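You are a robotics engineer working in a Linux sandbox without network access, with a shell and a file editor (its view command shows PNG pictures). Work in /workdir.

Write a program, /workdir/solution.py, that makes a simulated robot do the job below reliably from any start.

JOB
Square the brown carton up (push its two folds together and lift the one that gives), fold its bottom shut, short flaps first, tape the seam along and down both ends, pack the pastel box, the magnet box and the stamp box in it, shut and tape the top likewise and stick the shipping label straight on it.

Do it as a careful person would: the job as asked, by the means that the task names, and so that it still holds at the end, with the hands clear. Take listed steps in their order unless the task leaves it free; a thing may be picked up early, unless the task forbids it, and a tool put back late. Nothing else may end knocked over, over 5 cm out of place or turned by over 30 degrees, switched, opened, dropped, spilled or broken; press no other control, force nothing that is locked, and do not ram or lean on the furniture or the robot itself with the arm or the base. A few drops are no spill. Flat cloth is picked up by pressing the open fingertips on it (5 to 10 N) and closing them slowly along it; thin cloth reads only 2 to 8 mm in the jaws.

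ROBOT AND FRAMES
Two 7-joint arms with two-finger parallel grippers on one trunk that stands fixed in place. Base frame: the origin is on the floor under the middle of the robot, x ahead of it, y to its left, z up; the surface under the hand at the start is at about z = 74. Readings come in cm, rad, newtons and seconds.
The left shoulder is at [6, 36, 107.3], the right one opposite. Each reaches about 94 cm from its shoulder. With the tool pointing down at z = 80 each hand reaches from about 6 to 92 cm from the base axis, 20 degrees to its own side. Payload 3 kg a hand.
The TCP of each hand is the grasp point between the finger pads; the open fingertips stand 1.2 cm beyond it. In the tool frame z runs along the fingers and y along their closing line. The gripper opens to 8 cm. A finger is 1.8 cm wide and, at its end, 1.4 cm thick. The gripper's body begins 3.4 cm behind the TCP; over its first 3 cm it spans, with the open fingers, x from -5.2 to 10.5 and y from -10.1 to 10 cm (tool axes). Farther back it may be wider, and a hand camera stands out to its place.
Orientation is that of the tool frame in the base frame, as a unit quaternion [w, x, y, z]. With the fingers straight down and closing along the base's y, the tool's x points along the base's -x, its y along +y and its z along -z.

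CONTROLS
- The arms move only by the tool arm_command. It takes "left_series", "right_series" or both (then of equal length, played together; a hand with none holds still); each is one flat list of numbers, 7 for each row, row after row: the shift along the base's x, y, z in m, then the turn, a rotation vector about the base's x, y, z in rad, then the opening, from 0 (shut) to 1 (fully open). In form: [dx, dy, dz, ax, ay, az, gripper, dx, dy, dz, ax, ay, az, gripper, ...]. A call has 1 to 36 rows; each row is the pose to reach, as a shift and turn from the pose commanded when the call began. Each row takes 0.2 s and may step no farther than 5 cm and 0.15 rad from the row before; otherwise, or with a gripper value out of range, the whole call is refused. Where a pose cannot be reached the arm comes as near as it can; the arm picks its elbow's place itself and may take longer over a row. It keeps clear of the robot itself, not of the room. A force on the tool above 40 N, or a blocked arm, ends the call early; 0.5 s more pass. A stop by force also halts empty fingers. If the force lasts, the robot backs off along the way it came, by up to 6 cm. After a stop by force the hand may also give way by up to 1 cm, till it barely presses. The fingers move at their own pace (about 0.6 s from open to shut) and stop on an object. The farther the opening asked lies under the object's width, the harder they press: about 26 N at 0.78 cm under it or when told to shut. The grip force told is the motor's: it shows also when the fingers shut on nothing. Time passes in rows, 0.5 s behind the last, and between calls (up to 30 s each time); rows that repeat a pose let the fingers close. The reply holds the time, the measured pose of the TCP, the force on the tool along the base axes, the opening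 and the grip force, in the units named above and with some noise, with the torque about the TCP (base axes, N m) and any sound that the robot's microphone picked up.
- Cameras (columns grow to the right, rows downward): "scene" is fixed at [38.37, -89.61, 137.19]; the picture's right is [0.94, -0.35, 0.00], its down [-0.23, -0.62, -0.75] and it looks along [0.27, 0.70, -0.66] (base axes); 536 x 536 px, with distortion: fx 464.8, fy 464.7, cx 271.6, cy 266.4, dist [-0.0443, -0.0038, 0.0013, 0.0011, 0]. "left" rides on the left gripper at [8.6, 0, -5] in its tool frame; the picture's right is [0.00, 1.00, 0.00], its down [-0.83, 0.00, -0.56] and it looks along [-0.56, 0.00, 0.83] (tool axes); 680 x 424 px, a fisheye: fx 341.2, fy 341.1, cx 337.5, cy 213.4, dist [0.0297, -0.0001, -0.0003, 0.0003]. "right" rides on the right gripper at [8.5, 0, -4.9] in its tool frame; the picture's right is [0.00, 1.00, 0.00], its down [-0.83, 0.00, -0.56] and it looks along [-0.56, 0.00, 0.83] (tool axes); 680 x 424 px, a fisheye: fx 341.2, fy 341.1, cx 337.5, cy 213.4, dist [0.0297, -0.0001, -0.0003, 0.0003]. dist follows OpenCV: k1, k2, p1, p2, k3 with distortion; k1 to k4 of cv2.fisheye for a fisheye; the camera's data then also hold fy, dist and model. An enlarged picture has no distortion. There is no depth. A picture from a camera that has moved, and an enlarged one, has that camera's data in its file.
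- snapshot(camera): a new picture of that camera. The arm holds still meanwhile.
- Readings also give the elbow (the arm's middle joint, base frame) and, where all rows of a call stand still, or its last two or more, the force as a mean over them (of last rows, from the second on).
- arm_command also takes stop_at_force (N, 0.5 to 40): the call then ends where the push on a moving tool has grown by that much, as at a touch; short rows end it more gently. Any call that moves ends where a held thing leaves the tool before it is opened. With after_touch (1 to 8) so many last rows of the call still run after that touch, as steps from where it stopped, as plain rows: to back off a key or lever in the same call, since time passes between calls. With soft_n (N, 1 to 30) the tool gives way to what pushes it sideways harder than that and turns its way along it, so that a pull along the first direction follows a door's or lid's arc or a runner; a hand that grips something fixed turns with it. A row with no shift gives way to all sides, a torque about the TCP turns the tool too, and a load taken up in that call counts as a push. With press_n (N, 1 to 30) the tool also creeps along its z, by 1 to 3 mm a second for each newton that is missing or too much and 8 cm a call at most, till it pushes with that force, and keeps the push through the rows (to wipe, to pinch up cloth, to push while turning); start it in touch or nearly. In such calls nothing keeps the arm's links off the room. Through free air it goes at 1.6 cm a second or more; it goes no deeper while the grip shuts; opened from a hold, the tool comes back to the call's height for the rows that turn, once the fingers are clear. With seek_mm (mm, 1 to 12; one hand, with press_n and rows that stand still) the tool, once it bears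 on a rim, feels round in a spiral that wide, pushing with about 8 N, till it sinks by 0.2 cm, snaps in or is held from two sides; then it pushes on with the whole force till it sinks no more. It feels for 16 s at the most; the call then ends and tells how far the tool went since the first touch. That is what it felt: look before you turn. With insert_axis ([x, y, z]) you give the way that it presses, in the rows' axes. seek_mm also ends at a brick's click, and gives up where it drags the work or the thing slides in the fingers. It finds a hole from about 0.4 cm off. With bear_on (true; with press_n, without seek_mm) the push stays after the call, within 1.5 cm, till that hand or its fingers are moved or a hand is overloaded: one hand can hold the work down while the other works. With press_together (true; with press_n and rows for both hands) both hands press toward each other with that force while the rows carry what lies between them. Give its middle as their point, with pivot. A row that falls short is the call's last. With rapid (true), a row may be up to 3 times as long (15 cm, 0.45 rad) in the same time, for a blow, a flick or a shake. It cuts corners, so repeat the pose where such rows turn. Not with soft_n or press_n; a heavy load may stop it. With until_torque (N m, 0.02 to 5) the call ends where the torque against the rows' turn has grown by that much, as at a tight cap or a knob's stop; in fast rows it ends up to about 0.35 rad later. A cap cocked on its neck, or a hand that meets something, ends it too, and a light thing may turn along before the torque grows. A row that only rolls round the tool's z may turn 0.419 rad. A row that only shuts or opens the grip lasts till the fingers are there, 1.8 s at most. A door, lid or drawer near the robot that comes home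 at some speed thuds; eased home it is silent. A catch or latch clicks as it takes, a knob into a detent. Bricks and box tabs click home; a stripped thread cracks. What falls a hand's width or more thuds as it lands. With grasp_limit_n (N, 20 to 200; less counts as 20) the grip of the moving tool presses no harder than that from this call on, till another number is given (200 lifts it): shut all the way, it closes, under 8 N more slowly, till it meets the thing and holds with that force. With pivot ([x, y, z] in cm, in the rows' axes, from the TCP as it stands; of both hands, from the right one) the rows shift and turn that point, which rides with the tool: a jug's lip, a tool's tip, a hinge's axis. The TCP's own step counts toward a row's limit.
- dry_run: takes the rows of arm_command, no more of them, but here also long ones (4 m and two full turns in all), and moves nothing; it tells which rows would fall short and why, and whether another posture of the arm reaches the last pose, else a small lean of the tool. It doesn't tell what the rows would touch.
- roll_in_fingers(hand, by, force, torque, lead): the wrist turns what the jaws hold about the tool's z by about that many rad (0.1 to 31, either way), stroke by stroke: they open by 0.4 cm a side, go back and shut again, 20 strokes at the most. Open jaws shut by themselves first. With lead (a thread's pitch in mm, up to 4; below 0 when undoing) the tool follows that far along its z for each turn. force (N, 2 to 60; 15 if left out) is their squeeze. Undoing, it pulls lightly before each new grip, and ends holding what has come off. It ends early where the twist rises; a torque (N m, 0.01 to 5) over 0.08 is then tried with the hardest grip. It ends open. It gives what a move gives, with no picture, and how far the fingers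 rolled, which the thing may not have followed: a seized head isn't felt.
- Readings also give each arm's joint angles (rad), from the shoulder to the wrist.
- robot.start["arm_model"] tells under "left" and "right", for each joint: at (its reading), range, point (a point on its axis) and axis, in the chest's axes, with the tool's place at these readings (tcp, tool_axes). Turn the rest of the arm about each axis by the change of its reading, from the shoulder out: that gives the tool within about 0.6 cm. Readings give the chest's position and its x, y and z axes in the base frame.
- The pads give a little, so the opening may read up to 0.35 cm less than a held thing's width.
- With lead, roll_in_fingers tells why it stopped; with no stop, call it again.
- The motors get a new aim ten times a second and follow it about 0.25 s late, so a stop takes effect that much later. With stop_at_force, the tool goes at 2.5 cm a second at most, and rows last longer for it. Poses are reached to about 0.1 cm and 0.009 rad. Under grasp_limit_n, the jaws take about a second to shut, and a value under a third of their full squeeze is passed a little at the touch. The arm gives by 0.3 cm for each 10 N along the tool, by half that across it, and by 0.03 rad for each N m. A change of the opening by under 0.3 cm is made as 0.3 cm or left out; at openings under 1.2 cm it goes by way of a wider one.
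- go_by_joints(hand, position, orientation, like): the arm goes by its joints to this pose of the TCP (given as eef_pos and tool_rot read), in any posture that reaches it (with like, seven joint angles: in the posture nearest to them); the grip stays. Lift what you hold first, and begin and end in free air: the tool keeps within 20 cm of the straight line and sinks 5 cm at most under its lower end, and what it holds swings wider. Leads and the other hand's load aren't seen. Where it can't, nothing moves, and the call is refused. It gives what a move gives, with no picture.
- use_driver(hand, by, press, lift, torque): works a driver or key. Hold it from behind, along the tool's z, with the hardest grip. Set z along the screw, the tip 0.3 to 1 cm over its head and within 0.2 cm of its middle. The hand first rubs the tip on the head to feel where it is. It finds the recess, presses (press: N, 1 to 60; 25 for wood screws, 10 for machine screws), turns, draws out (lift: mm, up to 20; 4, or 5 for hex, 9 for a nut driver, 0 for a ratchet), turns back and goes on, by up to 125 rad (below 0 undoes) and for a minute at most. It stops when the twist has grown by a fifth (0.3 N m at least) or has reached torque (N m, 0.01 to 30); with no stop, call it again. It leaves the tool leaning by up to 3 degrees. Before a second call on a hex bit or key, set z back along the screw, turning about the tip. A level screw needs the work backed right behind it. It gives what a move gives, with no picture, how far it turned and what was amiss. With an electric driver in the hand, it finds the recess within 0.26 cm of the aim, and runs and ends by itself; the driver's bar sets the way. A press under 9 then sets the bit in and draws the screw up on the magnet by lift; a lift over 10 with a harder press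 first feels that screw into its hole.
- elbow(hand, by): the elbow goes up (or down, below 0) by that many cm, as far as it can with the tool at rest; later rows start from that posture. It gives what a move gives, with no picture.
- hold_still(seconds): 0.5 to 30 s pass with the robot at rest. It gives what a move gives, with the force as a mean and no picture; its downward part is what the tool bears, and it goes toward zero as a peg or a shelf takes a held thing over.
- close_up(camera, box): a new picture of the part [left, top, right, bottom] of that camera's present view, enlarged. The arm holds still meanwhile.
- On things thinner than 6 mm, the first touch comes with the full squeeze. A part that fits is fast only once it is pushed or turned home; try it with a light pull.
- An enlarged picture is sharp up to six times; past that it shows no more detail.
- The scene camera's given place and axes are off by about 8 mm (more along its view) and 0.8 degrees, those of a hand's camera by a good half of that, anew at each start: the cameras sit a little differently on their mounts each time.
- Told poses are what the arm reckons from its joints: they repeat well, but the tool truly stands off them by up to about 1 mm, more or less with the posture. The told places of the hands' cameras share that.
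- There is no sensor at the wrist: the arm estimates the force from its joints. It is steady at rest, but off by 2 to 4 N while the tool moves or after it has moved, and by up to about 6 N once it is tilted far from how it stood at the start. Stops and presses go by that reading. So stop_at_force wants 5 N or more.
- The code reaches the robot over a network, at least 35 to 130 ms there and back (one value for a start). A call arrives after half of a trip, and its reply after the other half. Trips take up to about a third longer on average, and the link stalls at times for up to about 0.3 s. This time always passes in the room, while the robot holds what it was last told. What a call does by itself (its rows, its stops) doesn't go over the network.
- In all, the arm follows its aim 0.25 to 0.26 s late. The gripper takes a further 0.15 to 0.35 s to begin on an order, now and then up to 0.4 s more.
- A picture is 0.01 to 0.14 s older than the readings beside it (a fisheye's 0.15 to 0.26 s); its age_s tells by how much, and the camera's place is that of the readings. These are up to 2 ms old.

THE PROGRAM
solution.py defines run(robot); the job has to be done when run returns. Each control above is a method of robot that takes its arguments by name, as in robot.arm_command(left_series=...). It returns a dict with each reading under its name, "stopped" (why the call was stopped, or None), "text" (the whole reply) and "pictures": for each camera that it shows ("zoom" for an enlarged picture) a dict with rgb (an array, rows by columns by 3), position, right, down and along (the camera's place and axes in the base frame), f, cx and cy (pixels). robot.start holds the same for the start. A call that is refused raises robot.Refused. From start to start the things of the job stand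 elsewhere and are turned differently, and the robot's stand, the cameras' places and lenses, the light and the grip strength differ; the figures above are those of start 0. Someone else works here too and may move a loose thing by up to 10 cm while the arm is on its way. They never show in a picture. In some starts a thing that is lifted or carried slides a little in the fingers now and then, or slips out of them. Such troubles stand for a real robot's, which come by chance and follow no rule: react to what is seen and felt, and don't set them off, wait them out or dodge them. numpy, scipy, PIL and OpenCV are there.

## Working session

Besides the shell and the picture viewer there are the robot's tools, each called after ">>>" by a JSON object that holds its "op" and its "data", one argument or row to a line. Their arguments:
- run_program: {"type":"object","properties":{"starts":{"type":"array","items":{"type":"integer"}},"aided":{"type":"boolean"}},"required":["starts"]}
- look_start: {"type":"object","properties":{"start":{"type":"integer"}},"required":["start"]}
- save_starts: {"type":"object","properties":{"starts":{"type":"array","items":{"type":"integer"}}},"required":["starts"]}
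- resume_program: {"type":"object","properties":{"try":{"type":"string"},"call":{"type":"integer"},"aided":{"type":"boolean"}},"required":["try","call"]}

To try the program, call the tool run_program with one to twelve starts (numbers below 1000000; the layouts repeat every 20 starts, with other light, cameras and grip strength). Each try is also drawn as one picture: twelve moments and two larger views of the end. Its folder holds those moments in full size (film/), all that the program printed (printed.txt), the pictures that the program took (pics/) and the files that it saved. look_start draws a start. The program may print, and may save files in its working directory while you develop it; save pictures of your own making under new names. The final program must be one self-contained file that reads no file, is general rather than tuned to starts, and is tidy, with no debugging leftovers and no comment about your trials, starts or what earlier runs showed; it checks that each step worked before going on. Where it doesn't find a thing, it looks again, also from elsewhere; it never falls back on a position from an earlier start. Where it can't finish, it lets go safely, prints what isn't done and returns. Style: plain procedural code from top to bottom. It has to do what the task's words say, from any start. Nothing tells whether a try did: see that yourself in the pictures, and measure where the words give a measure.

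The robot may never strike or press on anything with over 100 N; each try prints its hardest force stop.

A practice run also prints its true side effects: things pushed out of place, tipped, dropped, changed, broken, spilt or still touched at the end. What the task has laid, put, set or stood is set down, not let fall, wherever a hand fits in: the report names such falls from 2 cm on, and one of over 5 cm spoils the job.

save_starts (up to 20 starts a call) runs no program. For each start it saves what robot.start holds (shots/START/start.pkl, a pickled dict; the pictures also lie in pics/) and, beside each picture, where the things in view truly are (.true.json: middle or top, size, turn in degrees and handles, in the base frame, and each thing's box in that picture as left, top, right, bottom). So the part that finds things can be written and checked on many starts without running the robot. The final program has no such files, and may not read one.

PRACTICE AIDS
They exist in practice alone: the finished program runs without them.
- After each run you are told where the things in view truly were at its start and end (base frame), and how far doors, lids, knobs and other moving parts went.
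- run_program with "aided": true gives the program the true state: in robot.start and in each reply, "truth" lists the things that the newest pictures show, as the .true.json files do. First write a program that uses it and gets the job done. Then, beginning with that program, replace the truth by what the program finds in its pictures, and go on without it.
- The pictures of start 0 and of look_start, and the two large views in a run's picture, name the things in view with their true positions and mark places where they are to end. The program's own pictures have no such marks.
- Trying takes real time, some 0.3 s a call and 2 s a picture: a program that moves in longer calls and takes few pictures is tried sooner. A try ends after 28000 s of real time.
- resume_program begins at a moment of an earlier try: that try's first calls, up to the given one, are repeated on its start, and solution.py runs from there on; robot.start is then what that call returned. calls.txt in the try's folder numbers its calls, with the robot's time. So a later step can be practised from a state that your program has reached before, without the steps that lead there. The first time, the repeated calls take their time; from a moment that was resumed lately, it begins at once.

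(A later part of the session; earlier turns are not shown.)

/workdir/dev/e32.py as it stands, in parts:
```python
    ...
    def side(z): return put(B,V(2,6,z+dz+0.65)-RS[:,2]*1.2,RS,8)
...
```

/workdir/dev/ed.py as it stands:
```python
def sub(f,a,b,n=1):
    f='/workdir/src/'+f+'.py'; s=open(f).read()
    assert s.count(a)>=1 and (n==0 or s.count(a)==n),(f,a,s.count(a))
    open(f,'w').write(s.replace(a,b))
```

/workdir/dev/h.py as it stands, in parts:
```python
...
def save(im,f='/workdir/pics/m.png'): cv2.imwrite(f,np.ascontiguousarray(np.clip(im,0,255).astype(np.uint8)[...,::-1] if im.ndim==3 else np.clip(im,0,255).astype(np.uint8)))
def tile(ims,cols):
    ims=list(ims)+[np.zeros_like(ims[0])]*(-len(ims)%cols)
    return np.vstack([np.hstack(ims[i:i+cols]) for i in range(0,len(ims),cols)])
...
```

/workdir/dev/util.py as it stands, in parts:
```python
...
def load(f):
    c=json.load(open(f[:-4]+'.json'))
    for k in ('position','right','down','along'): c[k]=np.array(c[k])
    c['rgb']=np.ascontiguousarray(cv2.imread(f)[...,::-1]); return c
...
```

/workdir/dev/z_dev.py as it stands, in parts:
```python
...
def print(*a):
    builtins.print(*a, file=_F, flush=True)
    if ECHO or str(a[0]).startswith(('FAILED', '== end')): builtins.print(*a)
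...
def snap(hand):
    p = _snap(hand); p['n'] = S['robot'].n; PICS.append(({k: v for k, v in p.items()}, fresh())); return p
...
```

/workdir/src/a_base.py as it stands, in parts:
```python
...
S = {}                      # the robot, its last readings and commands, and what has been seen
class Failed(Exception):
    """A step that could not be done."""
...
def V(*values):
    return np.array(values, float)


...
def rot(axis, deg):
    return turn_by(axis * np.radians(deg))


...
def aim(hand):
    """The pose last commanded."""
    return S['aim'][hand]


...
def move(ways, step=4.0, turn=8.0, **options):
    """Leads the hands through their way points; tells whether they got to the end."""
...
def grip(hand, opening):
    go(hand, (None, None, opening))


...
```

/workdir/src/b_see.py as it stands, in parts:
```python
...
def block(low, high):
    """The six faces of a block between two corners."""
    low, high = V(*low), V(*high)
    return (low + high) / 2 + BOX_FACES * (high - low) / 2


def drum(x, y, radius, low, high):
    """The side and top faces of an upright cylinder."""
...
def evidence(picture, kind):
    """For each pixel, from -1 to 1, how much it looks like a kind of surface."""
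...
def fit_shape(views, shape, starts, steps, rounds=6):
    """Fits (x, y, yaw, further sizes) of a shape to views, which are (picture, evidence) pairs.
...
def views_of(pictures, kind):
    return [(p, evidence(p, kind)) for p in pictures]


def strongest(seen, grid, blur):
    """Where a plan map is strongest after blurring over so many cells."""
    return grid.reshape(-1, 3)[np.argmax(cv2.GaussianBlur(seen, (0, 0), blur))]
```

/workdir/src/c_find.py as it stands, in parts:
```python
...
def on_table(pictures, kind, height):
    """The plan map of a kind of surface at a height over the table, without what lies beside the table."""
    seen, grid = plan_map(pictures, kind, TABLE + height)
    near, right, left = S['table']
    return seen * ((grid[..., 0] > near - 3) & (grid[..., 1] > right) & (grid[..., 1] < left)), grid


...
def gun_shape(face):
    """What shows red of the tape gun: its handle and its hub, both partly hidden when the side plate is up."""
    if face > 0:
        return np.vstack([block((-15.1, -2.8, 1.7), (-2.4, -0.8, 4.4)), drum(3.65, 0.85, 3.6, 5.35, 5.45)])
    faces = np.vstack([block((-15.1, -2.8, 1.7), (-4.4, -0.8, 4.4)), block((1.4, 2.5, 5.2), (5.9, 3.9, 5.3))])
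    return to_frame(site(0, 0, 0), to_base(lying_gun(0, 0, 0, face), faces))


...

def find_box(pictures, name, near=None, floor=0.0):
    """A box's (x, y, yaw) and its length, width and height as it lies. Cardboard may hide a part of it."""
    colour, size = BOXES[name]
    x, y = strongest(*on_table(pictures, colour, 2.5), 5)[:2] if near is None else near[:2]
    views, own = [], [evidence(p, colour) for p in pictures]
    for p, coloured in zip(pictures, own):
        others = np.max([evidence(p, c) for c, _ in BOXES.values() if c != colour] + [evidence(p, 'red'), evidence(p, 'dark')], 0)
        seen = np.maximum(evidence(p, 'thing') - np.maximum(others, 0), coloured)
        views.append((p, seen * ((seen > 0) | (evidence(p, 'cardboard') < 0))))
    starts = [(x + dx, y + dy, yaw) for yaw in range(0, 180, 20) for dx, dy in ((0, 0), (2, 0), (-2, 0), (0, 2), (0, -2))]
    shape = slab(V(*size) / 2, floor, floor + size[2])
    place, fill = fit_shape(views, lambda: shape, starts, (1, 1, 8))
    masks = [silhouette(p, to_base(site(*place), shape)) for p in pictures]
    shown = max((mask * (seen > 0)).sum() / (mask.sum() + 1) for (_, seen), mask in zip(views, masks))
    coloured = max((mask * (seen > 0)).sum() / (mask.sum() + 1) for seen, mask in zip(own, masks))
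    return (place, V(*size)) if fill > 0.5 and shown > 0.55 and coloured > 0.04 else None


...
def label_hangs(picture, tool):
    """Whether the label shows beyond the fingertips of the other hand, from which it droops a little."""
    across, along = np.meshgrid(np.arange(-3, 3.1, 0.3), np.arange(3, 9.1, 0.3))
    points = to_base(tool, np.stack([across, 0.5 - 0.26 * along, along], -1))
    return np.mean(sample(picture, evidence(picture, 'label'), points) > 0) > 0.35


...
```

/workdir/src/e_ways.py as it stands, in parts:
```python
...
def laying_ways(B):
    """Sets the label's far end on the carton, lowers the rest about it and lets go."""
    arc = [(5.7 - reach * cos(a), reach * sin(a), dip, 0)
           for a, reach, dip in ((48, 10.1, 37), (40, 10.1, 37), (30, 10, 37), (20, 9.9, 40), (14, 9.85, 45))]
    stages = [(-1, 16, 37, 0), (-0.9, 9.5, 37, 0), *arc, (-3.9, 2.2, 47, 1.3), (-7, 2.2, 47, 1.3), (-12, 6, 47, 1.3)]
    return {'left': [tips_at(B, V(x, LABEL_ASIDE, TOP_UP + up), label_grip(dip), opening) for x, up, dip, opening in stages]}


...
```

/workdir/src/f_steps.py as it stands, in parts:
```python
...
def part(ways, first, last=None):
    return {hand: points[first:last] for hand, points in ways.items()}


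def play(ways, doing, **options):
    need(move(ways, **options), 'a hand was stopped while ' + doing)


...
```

```bash
cd /workdir; for s in 104 105 107 108 109 110 112 113 114 115; do echo $s $(sed -n '/label_hangs/,$p' runs/082_start$s/log.txt | grep "MOVED ship" | head -2 | cut -c19-90); done; sed -n 580,588p runs/082_start102/calls.txt; sed -n '/== 11/,$p' runs/082_start114/log.txt | cut -c1-150 | head -20; grep -n "^LABEL" src/*.py
```

```text
104 ping l [56.8,-21.0,85.8]>[56.5,-21.0,84.5] yaw -89>-89 tilt 0
105 ping l [56.2,-19.1,85.8]>[55.9,-19.1,84.6] yaw -87>-87 tilt 1
107 ping l [57.3,-20.3,85.8]>[57.1,-20.3,84.6] yaw -89>-89 tilt 2
108 ping l [58.9,-19.7,85.9]>[58.6,-19.7,84.5] yaw -89>-89 tilt 0
109 ping l [54.4,-20.8,85.8]>[53.7,-20.7,84.5] yaw -88>-87 tilt 0
110 ping l [56.1,-21.1,85.8]>[55.8,-21.1,84.5] yaw -89>-89 tilt 0
112 ping l [50.6,-21.8,85.9]>[50.4,-21.7,84.6] yaw -91>-91 tilt 2
113 ping l [61.5,-16.7,85.9]>[61.2,-16.7,84.5] yaw -90>-90 tilt 0
114 ping l [56.1,-20.6,85.7]>[55.3,-20.6,84.6] yaw -89>-88 tilt 1
115 ping l [58.4,-19.0,85.8]>[58.0,-18.9,84.6] yaw -88>-88 tilt 1
580 975.2 s arm_command
581 976.3 s hold_still
582 976.4 s snapshot
583 977.6 s arm_command
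584 981.8 s arm_command
585 983.1 s arm_command
586 986.5 s arm_command
587 988.1 s arm_command
588 992.3 s go_by_joints
== 11 stick_label at call 525 t=868
  #525 best_slide: [56.0,-24.0,0.0]
   #531 MOVED pastel box [56.2,-26.4,75.7]>[56.1,-24.3,75.6] yaw -71>-89 tilt 0
   #531 MOVED magnet box [56.2,-26.4,78.6]>[56.1,-24.3,78.5] yaw 109>91 tilt 0
  #539 find_standing: [55.9,-24.0,1.3][90.0,82.0,81.0,90.0,90.0] fill 0.98 err [-0.1,0.1,1.3] b:90,90,91,? t:90,90,93,97 th88,
  #544 find_label: shippi [78.2,1.9,-30.2] err [-0.0,0.1,0.8] z81.5 tilt0
   #552 MOVED shipping l [78.3,1.8,81.5]>[78.4,1.7,82.0] yaw -121>-121 tilt 0
   #554 MOVED shipping l [78.4,1.7,82.0]>[78.0,2.0,83.7] yaw -121>-121 tilt 37
  #561 label_hangs: True 0.81
   #565 MOVED pastel box [56.1,-24.3,75.6]>[55.5,-24.0,75.6] yaw -89>-88 tilt 0
   #565 MOVED magnet box [56.1,-24.3,78.5]>[55.5,-24.0,78.5] yaw 91>92 tilt 0
   #565 MOVED shipping l [56.1,-20.6,85.7]>[55.3,-20.6,84.6] yaw -89>-88 tilt 1
  #573 find_standing: [55.3,-23.6,2.1][90.0,88.0,79.0,90.0,90.0] fill 0.64 err [-0.1,0.2,0.9] b:90,90,91,? t:90,90,93,97 th88,
  #573 find_sheet: shippi [55.4,-20.3,1.9] err [0.1,0.3,-0.1] z84.6 tilt1
  #602 find_standing: [55.4,-23.6,2.6][90.0,85.0,81.0,90.0,90.0] fill 0.64 err [-0.0,0.2,1.4] b:90,90,91,? t:90,90,93,97 th88,
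  #602 find_sheet: shippi [55.4,-20.3,2.4] err [0.1,0.3,0.4] z84.5 tilt0
== end at call 602 t=978
src/c_find.py:12:LABEL = V(5.7, 3.8)         # half sizes of the label
src/c_find.py:13:LABEL_HEIGHT = 7.5
src/e_ways.py:9:LABEL_ASIDE = 3.3           # from the seam to the label's middle
```

```bash
cd /workdir/dev; cat > t1.py <<'E'
from ed import sub
sub('e_ways', "(20, 9.9, 40), (14, 9.85, 45))]", "(20, 9.9, 40), (14, 9.75, 45), (10, 9.55, 50))]")
sub('e_ways', "(-3.9, 2.2, 47, 1.3), (-7, 2.2, 47, 1.3), (-12, 6, 47, 1.3)]", "(-3.75, 1.75, 50, 1.3), (-7, 1.9, 50, 1.3), (-12, 6, 50, 1.3)]")
sub('f_steps', '''def press_label(B, place):''', '''def lay_label(B):
    """Lays the label on the carton and draws the fingers off its glue; anew if it comes along with them."""
    ways = laying_ways(B)
    for _ in range(4):
        play(part(ways, 1, 2), 'lowering the label', step=2.5)
        move(part(ways, 2, -3), step=0.5)
        move(part(ways, -3, -2), step=0.3)
        move(part(ways, -2), step=0.7)
        grip('left', 0)
        move(part(ways, 0, 1), step=2.5, turn=6)
        if not label_hangs(snap('right'), aim('left')):
            return
    raise Failed('the label did not come off the finger')


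def press_label(B, place):''')
sub('f_steps', '''    ways = laying_ways(B)
    play(part(ways, 1, 2), 'lowering the label', step=2.5)
    move(part(ways, 2, -3), step=0.5)
    move(part(ways, -3, -2), step=0.3)
    move(part(ways, -2), step=0.7)
    for pressed''', '''    lay_label(B)
    for pressed''')
E
python3 t1.py; cd ..; for s in 110 111 112; do echo "--- $s"; grep -n "gun\|red tape\|left the\|thud\|FAILED\|force\|^== " runs/082_start$s/log.txt | sed -n '/== 5/,$p' | grep -v "^[0-9]*:== [6-9]\|== 11" | cut -d: -f2- | cut -c1-175 | head -42; done
```

```text
--- 110
== 5 tape_bottom at call 146 t=231
  #184 find_gun: red ta [58.1,-65.4,10.2,1.0]
   #189 MOVED red tape g [57.8,-65.4,79.8]>[57.8,-66.6,76.9] yaw 10>28 tilt 0
   #189 arm_co R[53.8,-67.9,87.2]F[0,1,-2]w0.0 stopped in row 4 (right hand): the held thing left the tool; the commanded pose is now the measured one
  #199 find_gun: red ta [57.8,-66.3,28.0,1.0]
  #203 find_gun: red ta [57.9,-66.5,28.2,1.0] err [0.1,0.1,0.2] z76.9 tilt0
  #221 find_gun: red ta [58.0,-65.0,10.0,1.0]
  #249 find_gun: red ta [58.0,-65.1,9.8,1.0]
   #275 SLID red tape g [-4.3,1.8,1.4]>[-4.3,1.4,1.3] yaw 16.0 tilt 90
   #278 SLID red tape g [-4.3,1.4,1.3]>[-4.4,1.8,1.4] yaw 9.0 tilt 1
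== 10 tape_top at call 535 t=885
  #573 find_gun: red ta [58.1,-65.2,9.9,1.0]
== end at call 691 t=1137
--- 111
== 5 tape_bottom at call 148 t=240
  #186 find_gun: red ta [47.9,-50.6,10.1,1.0]
== 10 tape_top at call 474 t=810
  #511 find_gun: red ta [48.0,-50.7,10.2,1.0]
   #516 arm_co R[43.7,-53.2,97.1]F[-1,0,-1]w0.0 heard: thud | stopped in row 7 (right hand): the held thing left the tool; the commanded pose is now the measured one
   #518 MOVED red tape g [48.0,-50.7,79.9]>[49.3,-57.6,78.6] yaw 10>18 tilt 90
  #526 find_gun: red tape gun NOT FOUND
  #532 find_gun: red ta [31.0,-60.9,-167.5,-1.0] err [-18.3,-3.3,174.5] z78.6 tilt90
  #536 find_gun: red ta [51.5,-58.4,20.5,-1.0] err [2.2,-0.8,2.5] z78.6 tilt90
   #537 arm_co R[45.5,-58.9,81.8]F[-1,0,3]w5.0 stopped in row 9 (right hand): the force on the tool passed its limit at 40 N 
   #538 MOVED red tape g [49.3,-57.6,78.6]>[49.2,-58.0,78.6] yaw 18>17 tilt 90
  #544 find_gun: red ta [30.6,-63.0,-156.5,-1.0] err [-18.6,-5.0,-173.5] z78.6 tilt90
   #547 MOVED red tape g [49.2,-58.0,78.6]>[48.9,-57.2,78.6] yaw 17>23 tilt 90
  #553 find_gun: red ta [31.4,-62.7,-159.5,-1.0] err [-17.5,-5.5,177.5] z78.6 tilt90
   #556 MOVED red tape g [48.9,-57.2,78.6]>[49.1,-57.7,78.6] yaw 23>22 tilt 90
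  #562 find_gun: red ta [51.5,-59.6,18.5,-1.0] err [2.4,-1.9,-3.5] z78.6 tilt90
   #563 MOVED red tape g [49.1,-57.7,78.6]>[48.4,-57.0,76.9] yaw 22>17 tilt 0
   #574 SLID red tape g [3.6,-1.7,-0.1]>[4.7,-1.7,-0.1] yaw 47.0 tilt 95
   #576 MOVED red tape g [46.1,-7.3,118.3]>[44.4,-4.2,118.3] yaw 47>-135 tilt 95
   #577 MOVED red tape g [44.4,-4.2,118.3]>[46.8,-2.0,118.7] yaw -135>41 tilt 83
   #578 MOVED red tape g [46.8,-2.0,118.7]>[46.4,-2.3,118.5] yaw 41>42 tilt 83
   #579 arm_co L[45.4,-5.7,130.3]F[1,-2,1]w5.0 heard: thud
  #590 find_gun: red ta [37.7,25.8,-93.5,1.0]
   #591 MOVED red tape g [46.4,-2.3,118.5]>[35.9,24.8,76.9] yaw 42>-64 tilt 0
  #594 find_gun: red ta [36.1,24.7,-62.8,1.0] err [0.2,-0.1,1.2] z76.9 tilt0
   #605 SLID red tape g [-4.2,1.8,1.1]>[-4.0,1.8,1.8] yaw -69.0 tilt 0
  #615 find_gun: red ta [42.2,-21.8,-67.6,1.0] err [-0.5,3.9,1.4] z87.3 tilt0
  #619 find_gun: red ta [45.6,-35.3,-68.0,1.0] err [2.9,-9.6,1.0] z87.3 tilt0
   #622 MOVED red tape g [42.7,-25.7,87.3]>[29.9,-33.6,78.5] yaw -69>-41 tilt 109
   #623 MOVED red tape g [29.9,-33.6,78.5]>[27.2,-33.9,77.5] yaw -41>-39 tilt 110
  #634 find_gun: red ta [28.6,-30.6,-45.0,-1.0] err [1.3,3.3,-6.0] z77.5 tilt110
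  #642 find_gun: red tape gun NOT FOUND
  #646 find_gun: red tape gun NOT FOUND
  #649 find_gun: red tape gun NOT FOUND
  #653 find_gun: red tape gun NOT FOUND
FAILED at call 653 tape_top>seal>fetch_gun>take_gun <run_path>.Failed: the tape gun could not be taken raise Failed('the tape gun could not be taken')
    take_gun(top)
  File "solution.py", line 1407, in take_gun
    return check_gun()
  File "solution.py", line 1380, in check_gun
    raise Slipped('the tape gun slipped out of the fingers')
<run_path>.Slipped: the tape gun slipped out of the fingers
--- 112
== 5 tape_bottom at call 143 t=222
  #180 find_gun: red ta [48.0,-60.6,10.2,1.0]
== 10 tape_top at call 440 t=724
  #478 find_gun: red ta [47.8,-60.9,10.0,1.0]
   #484 arm_co R[48.5,-55.0,102.6]F[0,-2,-1]w0.0 stopped in row 6 (right hand): the held thing left the tool; the commanded pose is now the measured one
   #490 MOVED red tape g [47.9,-60.7,99.0]>[48.9,-56.5,76.9] yaw 10>-5 tilt 0
  #495 find_gun: red ta [49.0,-56.7,-4.9,1.0] err [0.1,-0.2,0.1] z76.9 tilt0
  #498 find_gun: red ta [49.0,-56.6,-4.6,1.0] err [0.1,-0.1,0.4] z76.9 tilt0
  #516 find_gun: red ta [47.8,-60.9,10.2,1.0] err [-0.0,-0.1,0.2] z76.9 tilt0
  #544 find_gun: red ta [47.8,-60.9,10.2,1.0]
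   #548 MOVED red tape g [47.8,-60.8,76.9]>[47.3,-61.1,76.9] yaw 10>10 tilt 0
   #548 arm_co R[43.6,-63.4,80.0]F[2,0,0]w0.0 stopped in row 5 (right hand): the held thing left the tool; the commanded pose is now the measured one
   #549 arm_co R[43.6,-63.4,81.8]F[0,1,-1]w0.0 stopped in row 1 (right hand): the held thing left the tool; the commanded pose is now the measured one
  #559 find_gun: red ta [47.3,-61.3,10.8,1.0]
  #588 find_gun: red ta [47.4,-61.2,10.4,1.0]
   #593 arm_co R[43.2,-63.8,97.9]F[-2,0,-1]w0.0 stopped in row 7 (right hand): the held thing left the tool; the commanded pose is now the measured one
   #595 MOVED red tape g [47.3,-61.2,79.8]>[45.4,-66.9,76.9] yaw 10>7 tilt 0
  #603 find_gun: red ta [45.4,-67.0,7.0,1.0]
  #607 find_gun: red ta [45.5,-66.9,7.2,1.0] err [0.1,-0.0,0.2] z76.9 tilt0
  #625 find_gun: red ta [47.8,-61.1,10.5,1.0]
  #652 find_gun: red ta [47.9,-60.9,10.4,1.0]
== end at call 766 t=1221
```

```bash
cd /workdir/dev; sed -n '/^def evidence/,/^def project/p' ../src/b_see.py | head -40; sed -n '/^def silhouette/,$p' ../src/b_see.py | head -120; sed -n '/^def lying_gun/,/^def find_gun/p;/^def on_table/,/^def /p;/^def strongest/,/^def /p' ../src/c_find.py; cat > t1.py <<'E'
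from h import *
m,c,t,LOG,PICS=pickle.load(open('/workdir/runs/082_start111/log.pkl','rb'))
ps=[p for p,_ in PICS if p['n']>518 and p['hand']=='right']; print([p['n'] for p in ps])
pick=[p for p in ps if p['n'] in (526,532,536,544,615,634,642,646,649)]
save(tile([cv2.resize(p['rgb'],(510,318)) for p in pick],3))
E
python3 t1.py
```

```text
def evidence(picture, kind):
    """For each pixel, from -1 to 1, how much it looks like a kind of surface."""
    rg, gb, level = colours(picture)
    brown = rg - 0.55 * gb

    def all_of(*tests):
        return np.clip(np.min(tests, 0), -1, 1)

    def any_of(*tests):
        return np.max(tests, 0)

    def wood():
        return all_of((-0.042 - brown) / 0.02, (gb - 0.25) / 0.08, (0.75 - gb) / 0.1, (rg + 0.05) / 0.04)

    def cardboard():
        return all_of((brown + 0.042) / 0.02, (gb - 0.2) / 0.08, (0.25 - brown) / 0.08)

    def tape():
        return all_of((gb - 0.65) / 0.15, (rg - 0.3) / 0.08, (0.8 - rg) / 0.1)

    def white(share):
        lit = np.percentile(level[::4, ::4], 80)
        return all_of((0.22 - np.abs(gb)) / 0.08, (0.2 - np.abs(rg)) / 0.08, (level / lit - share) / 0.1)

    kinds = {'wood': wood, 'tape': tape, 'cardboard': cardboard,
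             'table': lambda: any_of(wood(), all_of((level - 220) / 15, (gb - 0.08) / 0.05)),
             'carton': lambda: any_of(cardboard(), tape()),
             'red': lambda: all_of((brown - 0.25) / 0.15, (rg - 0.35) / 0.1, (0.45 - np.abs(gb)) / 0.1),
             'thing': lambda: -any_of(all_of((gb - 0.22) / 0.1, (0.8 - gb) / 0.12, (rg + 0.03) / 0.08), cardboard()),
             'card': lambda: white(0.62),
             'label': lambda: white(0.72),
             'dark': lambda: all_of((0.1 - gb) / 0.1, (0.1 - rg) / 0.1, (rg + 0.35) / 0.1, (125 - level) / 20),
             'teal': lambda: all_of((-0.25 - rg) / 0.12, (0.3 - np.abs(gb)) / 0.1),
             'yellow': lambda: all_of((-0.2 - brown) / 0.06, (gb - 0.54) / 0.1, (0.27 - np.abs(rg)) / 0.05),
             'purple': lambda: all_of((-0.15 - gb) / 0.12, (rg - 0.08) / 0.08)}
    return (kinds[kind]() * free_view(picture)).astype(np.float32)


def table_grid(step, z=TABLE):
    x, y = np.meshgrid(np.arange(15, 100, step), np.arange(-90, 45, step), indexing='ij')
def silhouette(picture, faces, camera=None):
    t = np.linspace(0, 1, 6, endpoint=False)[:, None]
    rings = faces[:, :, None] * (1 - t) + np.roll(faces, -1, 1)[:, :, None] * t
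    mask = np.zeros(picture['rgb'].shape[:2], np.uint8)
    for ring in project(picture, rings.reshape(len(faces), -1, 3), camera):
        cv2.fillPoly(mask, [np.round(ring * 16).astype(np.int32)], 1, shift=4)
    return mask


def free_view(picture):
    """1 where the hand's own fingers and the lens's rim do not hide the room."""
    if 'free' not in picture:
        w = picture['opening'] / 2
        parts = [block((-1.3, s * (w - 0.3), -1.5), (1.3, s * (w + 2.0), 1.6)) for s in (1, -1)]
        parts += [block((-1.5, s * (w - 0.3), -3.8), (1.5, s * (w + 3.2), -1.0)) for s in (1, -1)]
        parts += [block((-2.3, -10.5, -4.4), (2.3, 10.5, -3.2))]
        hidden = silhouette(picture, to_base((picture['tcp'], picture['tool']), np.vstack(parts)))
        rows, cols = np.indices(hidden.shape)
        hidden[np.hypot(cols - picture['cx'], rows - picture['cy']) > 1.1 * picture['f']] = 1
        picture['free'] = (1 - hidden).astype(np.float32)
    return picture['free']


def colours(picture):
    """Log ratios red/green and green/blue without the camera's colour cast, and the green level."""
    rgb = cv2.GaussianBlur(picture['rgb'].astype(np.float32), (0, 0), 0.9) + 4
    cast = S['cast'][picture['hand']].astype(np.float32)
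    return np.log(rgb[..., 0] / rgb[..., 1]) - cast[0], np.log(rgb[..., 1] / rgb[..., 2]) - cast[1], rgb[..., 1]


def evidence(picture, kind):
    """For each pixel, from -1 to 1, how much it looks like a kind of surface."""
    rg, gb, level = colours(picture)
    brown = rg - 0.55 * gb

    def all_of(*tests):
        return np.clip(np.min(tests, 0), -1, 1)

    def any_of(*tests):
        return np.max(tests, 0)

    def wood():
        return all_of((-0.042 - brown) / 0.02, (gb - 0.25) / 0.08, (0.75 - gb) / 0.1, (rg + 0.05) / 0.04)

    def cardboard():
        return all_of((brown + 0.042) / 0.02, (gb - 0.2) / 0.08, (0.25 - brown) / 0.08)

    def tape():
        return all_of((gb - 0.65) / 0.15, (rg - 0.3) / 0.08, (0.8 - rg) / 0.1)

    def white(share):
        lit = np.percentile(level[::4, ::4], 80)
        return all_of((0.22 - np.abs(gb)) / 0.08, (0.2 - np.abs(rg)) / 0.08, (level / lit - share) / 0.1)

    kinds = {'wood': wood, 'tape': tape, 'cardboard': cardboard,
             'table': lambda: any_of(wood(), all_of((level - 220) / 15, (gb - 0.08) / 0.05)),
             'carton': lambda: any_of(cardboard(), tape()),
             'red': lambda: all_of((brown - 0.25) / 0.15, (rg - 0.35) / 0.1, (0.45 - np.abs(gb)) / 0.1),
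             'thing': lambda: -any_of(all_of((gb - 0.22) / 0.1, (0.8 - gb) / 0.12, (rg + 0.03) / 0.08), cardboard()),
             'card': lambda: white(0.62),
             'label': lambda: white(0.72),
             'dark': lambda: all_of((0.1 - gb) / 0.1, (0.1 - rg) / 0.1, (rg + 0.35) / 0.1, (125 - level) / 20),
             'teal': lambda: all_of((-0.25 - rg) / 0.12, (0.3 - np.abs(gb)) / 0.1),
             'yellow': lambda: all_of((-0.2 - brown) / 0.06, (gb - 0.54) / 0.1, (0.27 - np.abs(rg)) / 0.05),
             'purple': lambda: all_of((-0.15 - gb) / 0.12, (rg - 0.08) / 0.08)}
    return (kinds[kind]() * free_view(picture)).astype(np.float32)


def table_grid(step, z=TABLE):
    x, y = np.meshgrid(np.arange(15, 100, step), np.arange(-90, 45, step), indexing='ij')
    return np.stack([x, y, np.full_like(x, z)], -1)


def plan_map(pictures, kind, z, step=0.5):
    """How much of a kind of surface shows on a level plane, from 0 to 1, and that plane's grid."""
    grid = table_grid(step, z)
    seen = sum(sample(p, free_view(p), grid) for p in pictures)
    return sum(sample(p, np.maximum(evidence(p, kind), 0), grid) for p in pictures) / (seen + 0.5), grid


def learn_cast(pictures):
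    """Sets each camera's colour cast from the wood of the table."""
    grid = table_grid(1.0)[20:60, 20:100]
    for hand in HANDS:
        S['cast'][hand] = np.zeros(2)
        rg, gb, red, free = np.hstack([[sample(p, im, grid).ravel() for im in
                                        colours(p)[:2] + (p['rgb'][..., 0].astype(np.float32), free_view(p))]
                                       for p in pictures if p['hand'] == hand])
        warm = (free > 0.99) & (red < 250) & (gb > 0.2) & (gb < 0.7) & (rg > 0.05) & (rg < 0.35)
        need(warm.sum() > 200, 'the table is not in view')
        brown = rg - 0.55 * gb
        wood = warm & (brown < np.percentile(brown[warm], 15) + 0.035)
        S['cast'][hand] = V(np.median(rg[wood]) - 0.18, np.median(gb[wood]) - 0.45)


def grain_matches(pictures, step, reach):
    """Pairs of places at which two pictures show the same patch of the table's grain."""
    grid, half, maps = table_grid(step), int(2.2 / step), []
    for p in pictures:
        grey = np.log(sample(p, p['rgb'][..., 1:].astype(np.float32).mean(2), grid) + 10)
        near = np.linalg.norm(grid - p['position'], axis=-1) < 1.55 * (p['position'][2] - TABLE)
        wood = cv2.blur(sample(p, evidence(p, 'wood'), grid), (7, 7)) > 0.2
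        usable = cv2.erode((wood & near).astype(np.uint8), np.ones((2 * half + 9,) * 2, np.uint8))
        maps.append((cv2.GaussianBlur(grey, (0, 0), 0.9) - cv2.GaussianBlur(grey, (0, 0), 5), usable))
    far, pairs = half + int(reach / step), []
    for i, j in zip(*np.triu_indices(len(pictures), 1)):
        for r, c in np.argwhere((maps[i][1] & maps[j][1])[far:-far:half, far:-far:half]) * half + far:
            fit = cv2.matchTemplate(maps[j][0][r - far:r + far + 1, c - far:c + far + 1],
                                    maps[i][0][r - half:r + half + 1, c - half:c + half + 1], cv2.TM_CCOEFF_NORMED)
            a, b = np.unravel_index(np.argmax(fit), fit.shape)
            if fit[a, b] < 0.55 or not (0 < a < len(fit) - 1 and 0 < b < len(fit) - 1):
                continue
            n = fit[a - 1:a + 2, b - 1:b + 2].astype(float)
            mixed = (n[0, 0] + n[2, 2] - n[0, 2] - n[2, 0]) / 4
            bend = -np.array([[n[0, 1] + n[2, 1] - 2 * n[1, 1], mixed], [mixed, n[1, 0] + n[1, 2] - 2 * n[1, 1]]])
            if np.linalg.eigvalsh(bend)[0] > 0.008:
                peak = V(a, b) + np.linalg.solve(bend, V(n[2, 1] - n[0, 1], n[1, 2] - n[1, 0]) / 2) - (far - half)
                weight = np.linalg.cholesky(bend / (1.05 - n[1, 1])).T / step
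                pairs.append((i, j, grid[r, c], grid[r, c] + V(*peak, 0) * step, weight))
    return pairs
def on_table(pictures, kind, height):
    """The plan map of a kind of surface at a height over the table, without what lies beside the table."""
    seen, grid = plan_map(pictures, kind, TABLE + height)
    near, right, left = S['table']
    return seen * ((grid[..., 0] > near - 3) & (grid[..., 1] > right) & (grid[..., 1] < left)), grid


def find_card(pictures):
def lying_gun(x, y, yaw, face):
    """The tape gun's frame. It lies flat on its side plate (face 1), or on its roll with the handle tipped down."""
    p, R = site(x, y, yaw, face)
    return (p, R) if face > 0 else (p + R @ V(0.25, 0, -0.2), R @ rot(Y, -4.7))


def gun_shape(face):
    """What shows red of the tape gun: its handle and its hub, both partly hidden when the side plate is up."""
    if face > 0:
        return np.vstack([block((-15.1, -2.8, 1.7), (-2.4, -0.8, 4.4)), drum(3.65, 0.85, 3.6, 5.35, 5.45)])
    faces = np.vstack([block((-15.1, -2.8, 1.7), (-4.4, -0.8, 4.4)), block((1.4, 2.5, 5.2), (5.9, 3.9, 5.3))])
    return to_frame(site(0, 0, 0), to_base(lying_gun(0, 0, 0, face), faces))


def find_gun(pictures):
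[526, 532, 536, 544, 553, 562, 590, 594, 615, 619, 634, 642, 646, 649, 653]
```

View /workdir/pics/m.png

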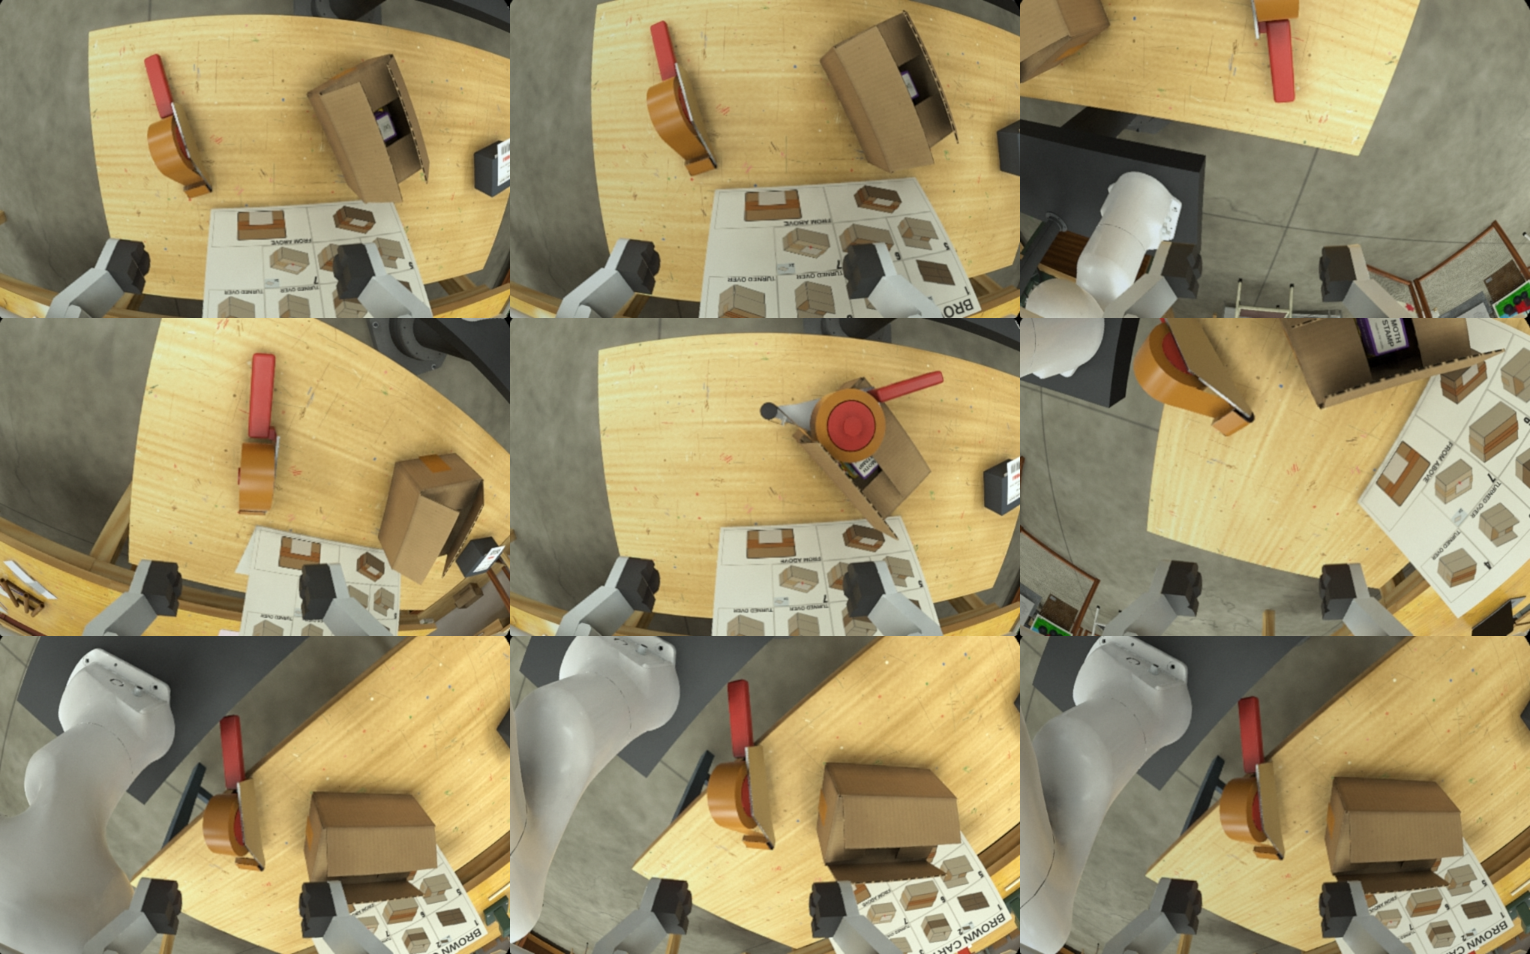

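```bash
cd /workdir/dev; sed -n '/^def fit_shape/,/^def [a-z_]*(.*):$/p;/^def views_of/,/^def /p;/^def drum/,/^def /p;/^def strongest/,/^def /p;/^def shape_score/,/^def /p' ../src/b_see.py; grep -n "^def " ../src/b_see.py | tr '\n' ' '; sed -n 113,137p ../src/f_steps.py; sed -n '/^def obstacles/,$p' ../src/d_clear.py; grep -l "\-1.0\]" ../runs/*/log.txt | xargs grep -l "find_gun.*-1.0\]" | tr '\n' ' '
```

```text
def drum(x, y, radius, low, high):
    """The side and top faces of an upright cylinder."""
    a = np.arange(17) * 22.5
    rim = [np.column_stack([x + radius * cos(a), y + radius * sin(a), np.full(17, z)]) for z in (low, high)]
    i = np.arange(16)
    return np.vstack([np.stack([rim[0][i], rim[0][i + 1], rim[1][i + 1], rim[1][i]], 1),
                      rim[1][np.column_stack([i, i + 1, 14 - i, 15 - i])[:7]]])


def snap(hand):
def fit_shape(views, shape, starts, steps, rounds=6):
    """Fits (x, y, yaw, further sizes) of a shape to views, which are (picture, evidence) pairs.

    Returns the fit and how well its silhouette is filled, from -1 to 1; evidence of 0 does not count.
    """
    cameras = [camera_of(picture) for picture, _ in views]

    def masks(q):
        faces = to_base(site(*q[:3]), shape(*q[3:]))
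        return [silhouette(picture, faces, camera) for (picture, _), camera in zip(views, cameras)]

    def score(q):
        return sum(cv2.mean(seen, mask)[0] * cv2.countNonZero(mask) for (_, seen), mask in zip(views, masks(q)))

    starts = sorted(starts, key=lambda q: -score(V(*q)))[:3]
    best = max((climb(score, q, V(*steps), 2) for q in starts), key=lambda found: found[1])[0]
    best, top = climb(score, best, V(*steps) / 2, rounds - 1)
    area = sum(float((np.abs(seen) * mask).sum()) for (_, seen), mask in zip(views, masks(best)))
    return best, top / max(area, 300.0)


def views_of(pictures, kind):
def views_of(pictures, kind):
    return [(p, evidence(p, kind)) for p in pictures]


def strongest(seen, grid, blur):
def strongest(seen, grid, blur):
    """Where a plan map is strongest after blurring over so many cells."""
    return grid.reshape(-1, 3)[np.argmax(cv2.GaussianBlur(seen, (0, 0), blur))]
10:def block(low, high): 16:def drum(x, y, radius, low, high): 25:def snap(hand): 33:def camera_of(picture, mount=None): 40:def project(picture, points, camera=None): 50:def sample(picture, image, points): 56:def silhouette(picture, faces, camera=None): 65:def free_view(picture): 79:def colours(picture): 86:def evidence(picture, kind): 124:def table_grid(step, z=TABLE): 129:def plan_map(pictures, kind, z, step=0.5): 136:def learn_cast(pictures): 151:def grain_matches(pictures, step, reach): 178:def calibrate(pictures): 201:def climb(score, start, steps, rounds): 217:def fit_shape(views, shape, starts, steps, rounds=6): 238:def views_of(pictures, kind): 242:def strongest(seen, grid, blur): def drag_path(start, goal, burden_at):
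    """A curve between two places on the table that keeps a thing clear of the others."""
    def path(bow):
        return [start + (goal - start) * t + V(*bow, 0) * 4 * t * (1 - t) for t in np.linspace(0, 1, 9)]
    return path(climb(lambda bow: -sum(burden_at(site(*q)) for q in path(bow)) - 0.05 * bow @ bow, (0, 0), V(3, 3), 3)[0])


def drag(path, blocks, height, grips, opening, newtons, hands=HANDS):
    """Presses the fingertips on a thing and takes it along a path; grips are rotations in the thing's frame."""
    def way(place, up):
        return tips_at(site(*place), Z * (height + up), R, opening)

    choices = []
    for hand in hands:
        for R in grips:
            choices.append((burden({hand: [way(place, 0) for place in path[::4]]}, blocks, 1.2), hand, R))
    _, hand, R = min(choices, key=lambda choice: choice[0])
    if approach({hand: [way(path[0], 0.8)]}):
        go(hand, way(path[0], -0.1), step=0.3)
        press_to(hand, newtons + 1)
        up = to_base(aim(hand), Z * TIP)[2] - TABLE - height
        go(hand, *[way(place, up) for place in path[1:]], step=1.2, turn=4)
    shift(hand, Z * 6)


def obstacles(*leave_out):
    """What stands about, as blocks (frame, low corner, high corner)."""
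    card, gun, label = (site(*S[name]) for name in ('card', 'gun', 'label'))
    things = {'card': [((card[0], card[1] @ rot(Y, CARD_LEAN)), (0, -21, 0), (8, 21, 31))],
              'trunk': [(site(0, 0, 0), (-8, -25, 26), (8, 25, 45)), (site(0, 0, 0), (-3, -3, -70), (3, 3, 26))],
              'gun': [(gun, (-15.4, -2.9, 0), (-2, -0.7, 4.5)), (gun, (-3.5, -4.6, 0), (9.2, 6.3, 5.8)),
                      (gun, (9, -6.3, 0), (15.4, 0, 5.8))],
              'label': [(label, (-3.4, -6, 0), (8.6, 6, LABEL_HEIGHT)), (label, (-5.7, -3.8, 7), (0, 3.8, LABEL_HEIGHT))]}
    for name, (place, size) in S['boxes'].items():
        things[name] = [(site(*place), (-size[0] / 2, -size[1] / 2, 0), (size[0] / 2, size[1] / 2, size[2]))]
    return [part for name, parts in things.items() if name not in leave_out for part in parts]


def carton_blocks(B, flaps=SPLAYED):
    """The carton with its top open, as blocks."""
    blocks = [(B, (*-HALF, 0), (*HALF, TOP_UP))]
    for yaw, out, half, flap in zip((90, -90, 0, 180), HALF[[1, 1, 0, 0]], HALF[[0, 0, 1, 1]], flaps):
        hinge = to_base(B, rot(Z, yaw) @ V(out, 0, TOP_UP - 0.4))
        blocks.append(((hinge, B[1] @ rot(Z, yaw) @ rot(Y, -flap)), (-0.3, -half, 0), (0.3, half, FLAP)))
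    return blocks


def crowding(balls, blocks, margin):
    """Grows as balls come nearer to blocks than the margin."""
    total = 0.0
    for B, low, high in blocks:
        local = to_frame(B, balls[:, :3])
        out = np.maximum(V(*low) - local, local - V(*high))
        gap = (np.linalg.norm(np.maximum(out, 0), axis=1) + np.minimum(out.max(1), 0) - balls[:, 3]).min()
        total += max(0.0, margin - gap) ** 2
    return total


def burden(ways, blocks, margin=2.0):
    """How awkward way points are: strain of the arms, and nearness to the table, to blocks and to each other."""
    total = 0.0
    for points in zip(*ways.values()):
        arms = []
        for hand, (p, R, opening) in zip(ways, points):
            strain, _, elbow, wrist = posture(hand, p, R)
            balls = hand_balls(p, R, opening)
            if elbow is not None:
                balls = np.vstack([balls, arm_balls(elbow, wrist)])
            low = (balls[4:, 2] - balls[4:, 3] - TABLE)[balls[4:, 0] + balls[4:, 3] > S['table'][0]].min(initial=9)
            total += max(0.0, strain - 0.7) + crowding(balls, blocks, margin) + max(0.0, 1.5 - low) ** 2
            arms.append(balls[-8:])
        if len(arms) == 2:
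            gap = np.linalg.norm(arms[0][:, None, :3] - arms[1][:, :3], axis=2) - arms[0][:, 3:] - arms[1][:, 3]
            total += max(0.0, 4 - gap.min()) ** 2
    return total


def outline_balls(B, half, heights):
    """The upright sides of a block on the table, as small balls."""
    t = np.linspace(-1, 1, 15)[:, None]
    ring = np.vstack([k * V(*a) + t * V(*b) for a, b in (((1, 0), (0, 1)), ((0, 1), (1, 0))) for k in (1, -1)]) * half
    points = np.vstack([np.column_stack([ring, np.full(len(ring), z)]) for z in heights])
    return np.column_stack([to_base(B, points), np.zeros(len(points))])
../runs/072_start7/log.txt ../runs/073_start7/log.txt ../runs/082_start111/log.txt ../runs/084_start114/log.txt 
```

```bash
cd /workdir/dev; cat > t1.py <<'E'
from ed import sub
s=open('../src/c_find.py').read()
old=s[s.index('def find_gun(pictures):'):s.index('def find_box(')]
sub('c_find', old, '''def standing_gun_shape(side):
    """The handle and the roll of a tape gun that stands on an edge, with its side plate toward +y (side 1) or -y."""
    faces = np.vstack([block((-15.1, -2.8, 1.4), (-2.4, -0.8, 4.4)), drum(3.65, 0.85, 5.4, 0.6, 5.3)]) - Z * 2.9
    faces = faces @ (rot(Y, -6.4 if side > 0 else -21.8) @ rot(X, 90 * side)).T
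    return faces - Z * faces[..., 2].min()


def find_gun(pictures):
    """The tape gun's (x, y, yaw, face); its x runs from the handle to the roller. Face 2 or -2 is twice a standing gun's side."""
    pictures = [p for p in pictures if p['hand'] == 'right']
    x, y, _ = strongest(*on_table(pictures, 'red', 5), 4)
    red = views_of(pictures, 'red')
    both = [(p, np.maximum(seen, evidence(p, 'tape'))) for p, seen in red]

    def fit(face):
        shape = gun_shape(face) if abs(face) < 2 else standing_gun_shape(face // 2)
        marks = [(3.7, 0.85)] if face == 1 else [(-12, 1.8), (-9.5, 1.8), (-7, 1.8), (3.7, -3.2)]
        starts = [(*(V(x, y, 0) - rot(Z, yaw) @ V(*mark, 0))[:2], yaw) for yaw in range(-180, 180, 10) for mark in marks]
        place, fill = fit_shape(red if abs(face) < 2 else both, lambda: shape, starts, (1, 1, 4))
        return fill, (*place, face)

    return [fit(f) for f in (1, -1, 2, -2)]


''')
E
cp ../src/c_find.py c_find.bak; python3 t1.py; cat > t2.py <<'E'
from h import *
ims=[]
for d in ('072_start7','073_start7','082_start111','084_start114','082_start112'):
    try: m,c,t,LOG,PICS=pickle.load(open(f'/workdir/runs/{d}/log.pkl','rb'))
    except Exception as e: print(d,e); continue
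    S['mount']=m; S['cast']=c; S['table']=t; P={p['n']:p for p,_ in PICS}
    for name,ns,a,k,r,T in [l for l in LOG if l[0]=='find_gun'][:(3 if '112' in d else 99)]:
        g=T.get('red tape gun'); ps=[P[n] for n in ns]
        out=find_gun(ps)
        print(d[-8:],ns[-1],g and (g['centre'],g['yaw'],g['tilt']),' | '.join('%.2f %s'%(f,np.round(q[:3]).astype(int)) for f,q in out))
        if r is not None and len(r)>3 and r[3]<0 and '111' not in d: ims.append(cv2.resize([p for p in ps if p['hand']=='right'][-1]['rgb'],(510,318)))
save(tile(ims[:6],3))
E
python3 t2.py
```

```text
2_start7 199 ([53.3, -42.9, 76.7], -12.0, 175) -0.26 [ 46 -40 139] | 0.99 [ 53 -43 -12] | -0.36 [ 52 -44 -27] | -0.34 [ 52 -44 -26]
2_start7 202 ([53.3, -42.9, 76.7], -12.0, 175) -0.28 [ 38 -38 -30] | 0.99 [ 53 -43 -12] | -0.02 [  33  -38 -184] | -0.00 [  33  -38 -185]
2_start7 212 ([60.3, -52.2, 76.7], -15.0, 176) -0.25 [ 53 -49 140] | 0.99 [ 60 -52 -15] | -0.40 [  37  -47 -182] | -0.40 [  37  -47 -182]
2_start7 264 None -0.31 [ 47 -56 -10] | 0.99 [ 63 -55  10] | -0.08 [  42  -59 -160] | -0.03 [  42  -58 -166]
2_start7 342 None -0.34 [ 48 -55  -4] | 0.99 [ 64 -55   8] | -0.15 [  41  -58 -164] | -0.13 [  42  -58 -164]
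2_start7 420 None -0.34 [ 48 -56  -4] | 0.98 [ 64 -55   9] | -0.17 [  41  -56 -174] | -0.13 [  42  -58 -163]
2_start7 428 None -0.24 [ 55 -54 162] | 0.99 [ 64 -55   8] | -0.36 [  40  -58 -164] | -0.34 [  40  -58 -164]
3_start7 199 ([53.3, -42.9, 76.7], -12.0, 175) -0.27 [ 46 -40 137] | 0.99 [ 53 -43 -12] | -0.37 [ 51 -43 -27] | -0.35 [ 52 -44 -27]
3_start7 202 ([53.3, -42.9, 76.7], -12.0, 175) -0.28 [ 38 -38 -29] | 1.00 [ 54 -43 -12] | 0.01 [  33  -38 -186] | 0.01 [  33  -38 -184]
3_start7 212 ([60.0, -52.1, 76.7], -15.0, 176) -0.23 [ 52 -49 138] | 0.95 [ 61 -53 -17] | -0.30 [ 37 -45 170] | -0.29 [ 37 -45 168]
3_start7 226 None -0.69 [ 34 -35 -11] | -0.28 [ 42 -27  82] | 0.00 [  10  -36 -214] | 0.00 [  12  -41 -136]
3_start7 232 None -0.84 [ 34 -34 -14] | -0.72 [ 34 -31  18] | 0.00 [  11  -34 -222] | 0.00 [  11  -35 -222]
3_start7 240 None -0.98 [ 50  12 -98] | -0.98 [ 55  10 -98] | 0.00 [ 35  44 110] | 0.00 [ 34  43 111]
3_start7 246 None -1.00 [ 41 -12 -97] | -0.80 [ 36 -30  28] | 0.00 [  15  -42 -124] | 0.00 [  13  -43 -132]
start111 23 ([47.9, -50.6, 76.9], 10.0, 0) 0.96 [ 48 -51  10] | 0.53 [  41  -55 -144] | 0.27 [ 47 -51  24] | 0.31 [ 48 -50  22]
start111 186 None 0.98 [ 48 -51  10] | 0.44 [  46  -53 -135] | 0.60 [ 47 -51  23] | 0.62 [ 48 -51  20]
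start111 511 None 0.97 [ 48 -51  10] | 0.45 [  46  -53 -136] | 0.61 [ 47 -51  22] | 0.63 [ 48 -51  20]
start111 526 ([49.3, -57.6, 78.6], 18.0, 90) -0.28 [ 43 -63  90] | 0.59 [  31  -62 -161] | 0.37 [ 50 -58  18] | 0.31 [ 50 -58  16]
start111 532 ([49.3, -57.6, 78.6], 18.0, 90) -0.16 [ 40 -60   2] | 0.80 [  31  -61 -168] | 0.33 [ 50 -58  18] | 0.29 [ 52 -57  18]
start111 536 ([49.3, -57.6, 78.6], 18.0, 90) 0.12 [  48  -58 -178] | 1.00 [ 52 -58  20] | 0.97 [ 52 -56  23] | 0.95 [ 52 -55  24]
start111 544 ([49.2, -58.0, 78.6], 17.0, 90) -0.03 [ 39 -61   6] | 1.00 [  31  -63 -156] | 0.68 [ 49 -58  17] | 0.65 [ 49 -58  18]
start111 553 ([48.9, -57.2, 78.6], 23.0, 90) -0.13 [ 40 -60   6] | 0.67 [  31  -63 -160] | 0.62 [ 49 -57  23] | 0.77 [ 54 -55  22]
start111 562 ([49.1, -57.7, 78.6], 22.0, 90) 0.11 [  47  -58 -171] | 1.00 [ 52 -60  18] | 0.95 [ 51 -55  28] | 0.93 [ 52 -55  29]
start111 590 None 1.00 [ 38  26 -94] | 0.43 [ 37  27 -30] | 0.78 [ 37  22 -58] | 0.80 [  41   22 -117]
start111 594 ([35.9, 24.8, 76.9], -64.0, 0) 0.96 [ 36  25 -63] | 0.54 [ 32  26 142] | 0.14 [ 36  25 -50] | 0.21 [ 36  25 -49]
start111 615 ([42.7, -25.7, 87.3], -69.0, 0) 0.93 [ 42 -22 -68] | 0.78 [ 38 -18 150] | 0.52 [  48  -26 -166] | 0.50 [  48  -25 -161]
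start111 619 ([42.7, -25.7, 87.3], -69.0, 0) 0.92 [ 46 -35 -68] | 0.99 [ 59 -39  34] | 0.76 [ 45 -33 -50] | 0.80 [ 47 -33 -42]
start111 634 ([27.3, -33.9, 77.5], -39.0, 110) -0.54 [ 26 -33 -77] | 0.96 [ 29 -31 -45] | 0.55 [ 23 -30 118] | 0.65 [ 25 -30 114]
start111 642 ([27.3, -33.9, 77.5], -39.0, 110) 0.15 [ 29 -33 -48] | 0.51 [ 30 -33 -23] | 0.12 [ 32 -40 143] | 0.10 [ 32 -39 146]
start111 646 ([27.3, -33.9, 77.5], -39.0, 110) 0.10 [ 29 -34 -48] | 0.50 [ 30 -33 -23] | 0.31 [ 32 -39 146] | 0.29 [ 32 -39 148]
start111 649 ([27.3, -33.9, 77.5], -39.0, 110) 0.14 [ 29 -33 -47] | 0.52 [ 29 -33 -24] | 0.30 [ 32 -39 147] | 0.27 [ 33 -39 148]
start111 653 ([27.3, -33.9, 77.5], -39.0, 110) 0.15 [ 29 -33 -48] | 0.53 [ 29 -33 -24] | 0.16 [ 32 -40 142] | 0.14 [ 33 -40 142]
start114 23 ([62.9, -65.6, 76.9], 10.0, 0) 0.78 [ 63 -65  10] | 0.44 [  56  -69 -154] | 0.47 [ 62 -64  38] | 0.58 [ 62 -64  30]
start114 181 None 0.97 [ 63 -65  10] | 0.44 [  61  -68 -136] | 0.59 [ 62 -65  22] | 0.58 [ 62 -65  22]
start112 24 ([47.9, -60.6, 76.9], 10.0, 0) 0.89 [ 48 -61  10] | 0.57 [  41  -65 -150] | 0.27 [ 47 -61  24] | 0.29 [ 48 -60  27]
start112 180 None 0.99 [ 48 -61  10] | 0.46 [  46  -63 -136] | 0.71 [  54  -60 -194] | 0.60 [ 47 -61  22]
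start112 478 None 0.99 [ 48 -61  10] | 0.45 [  46  -64 -134] | 0.64 [ 47 -61  20] | 0.62 [ 48 -61  20]
```

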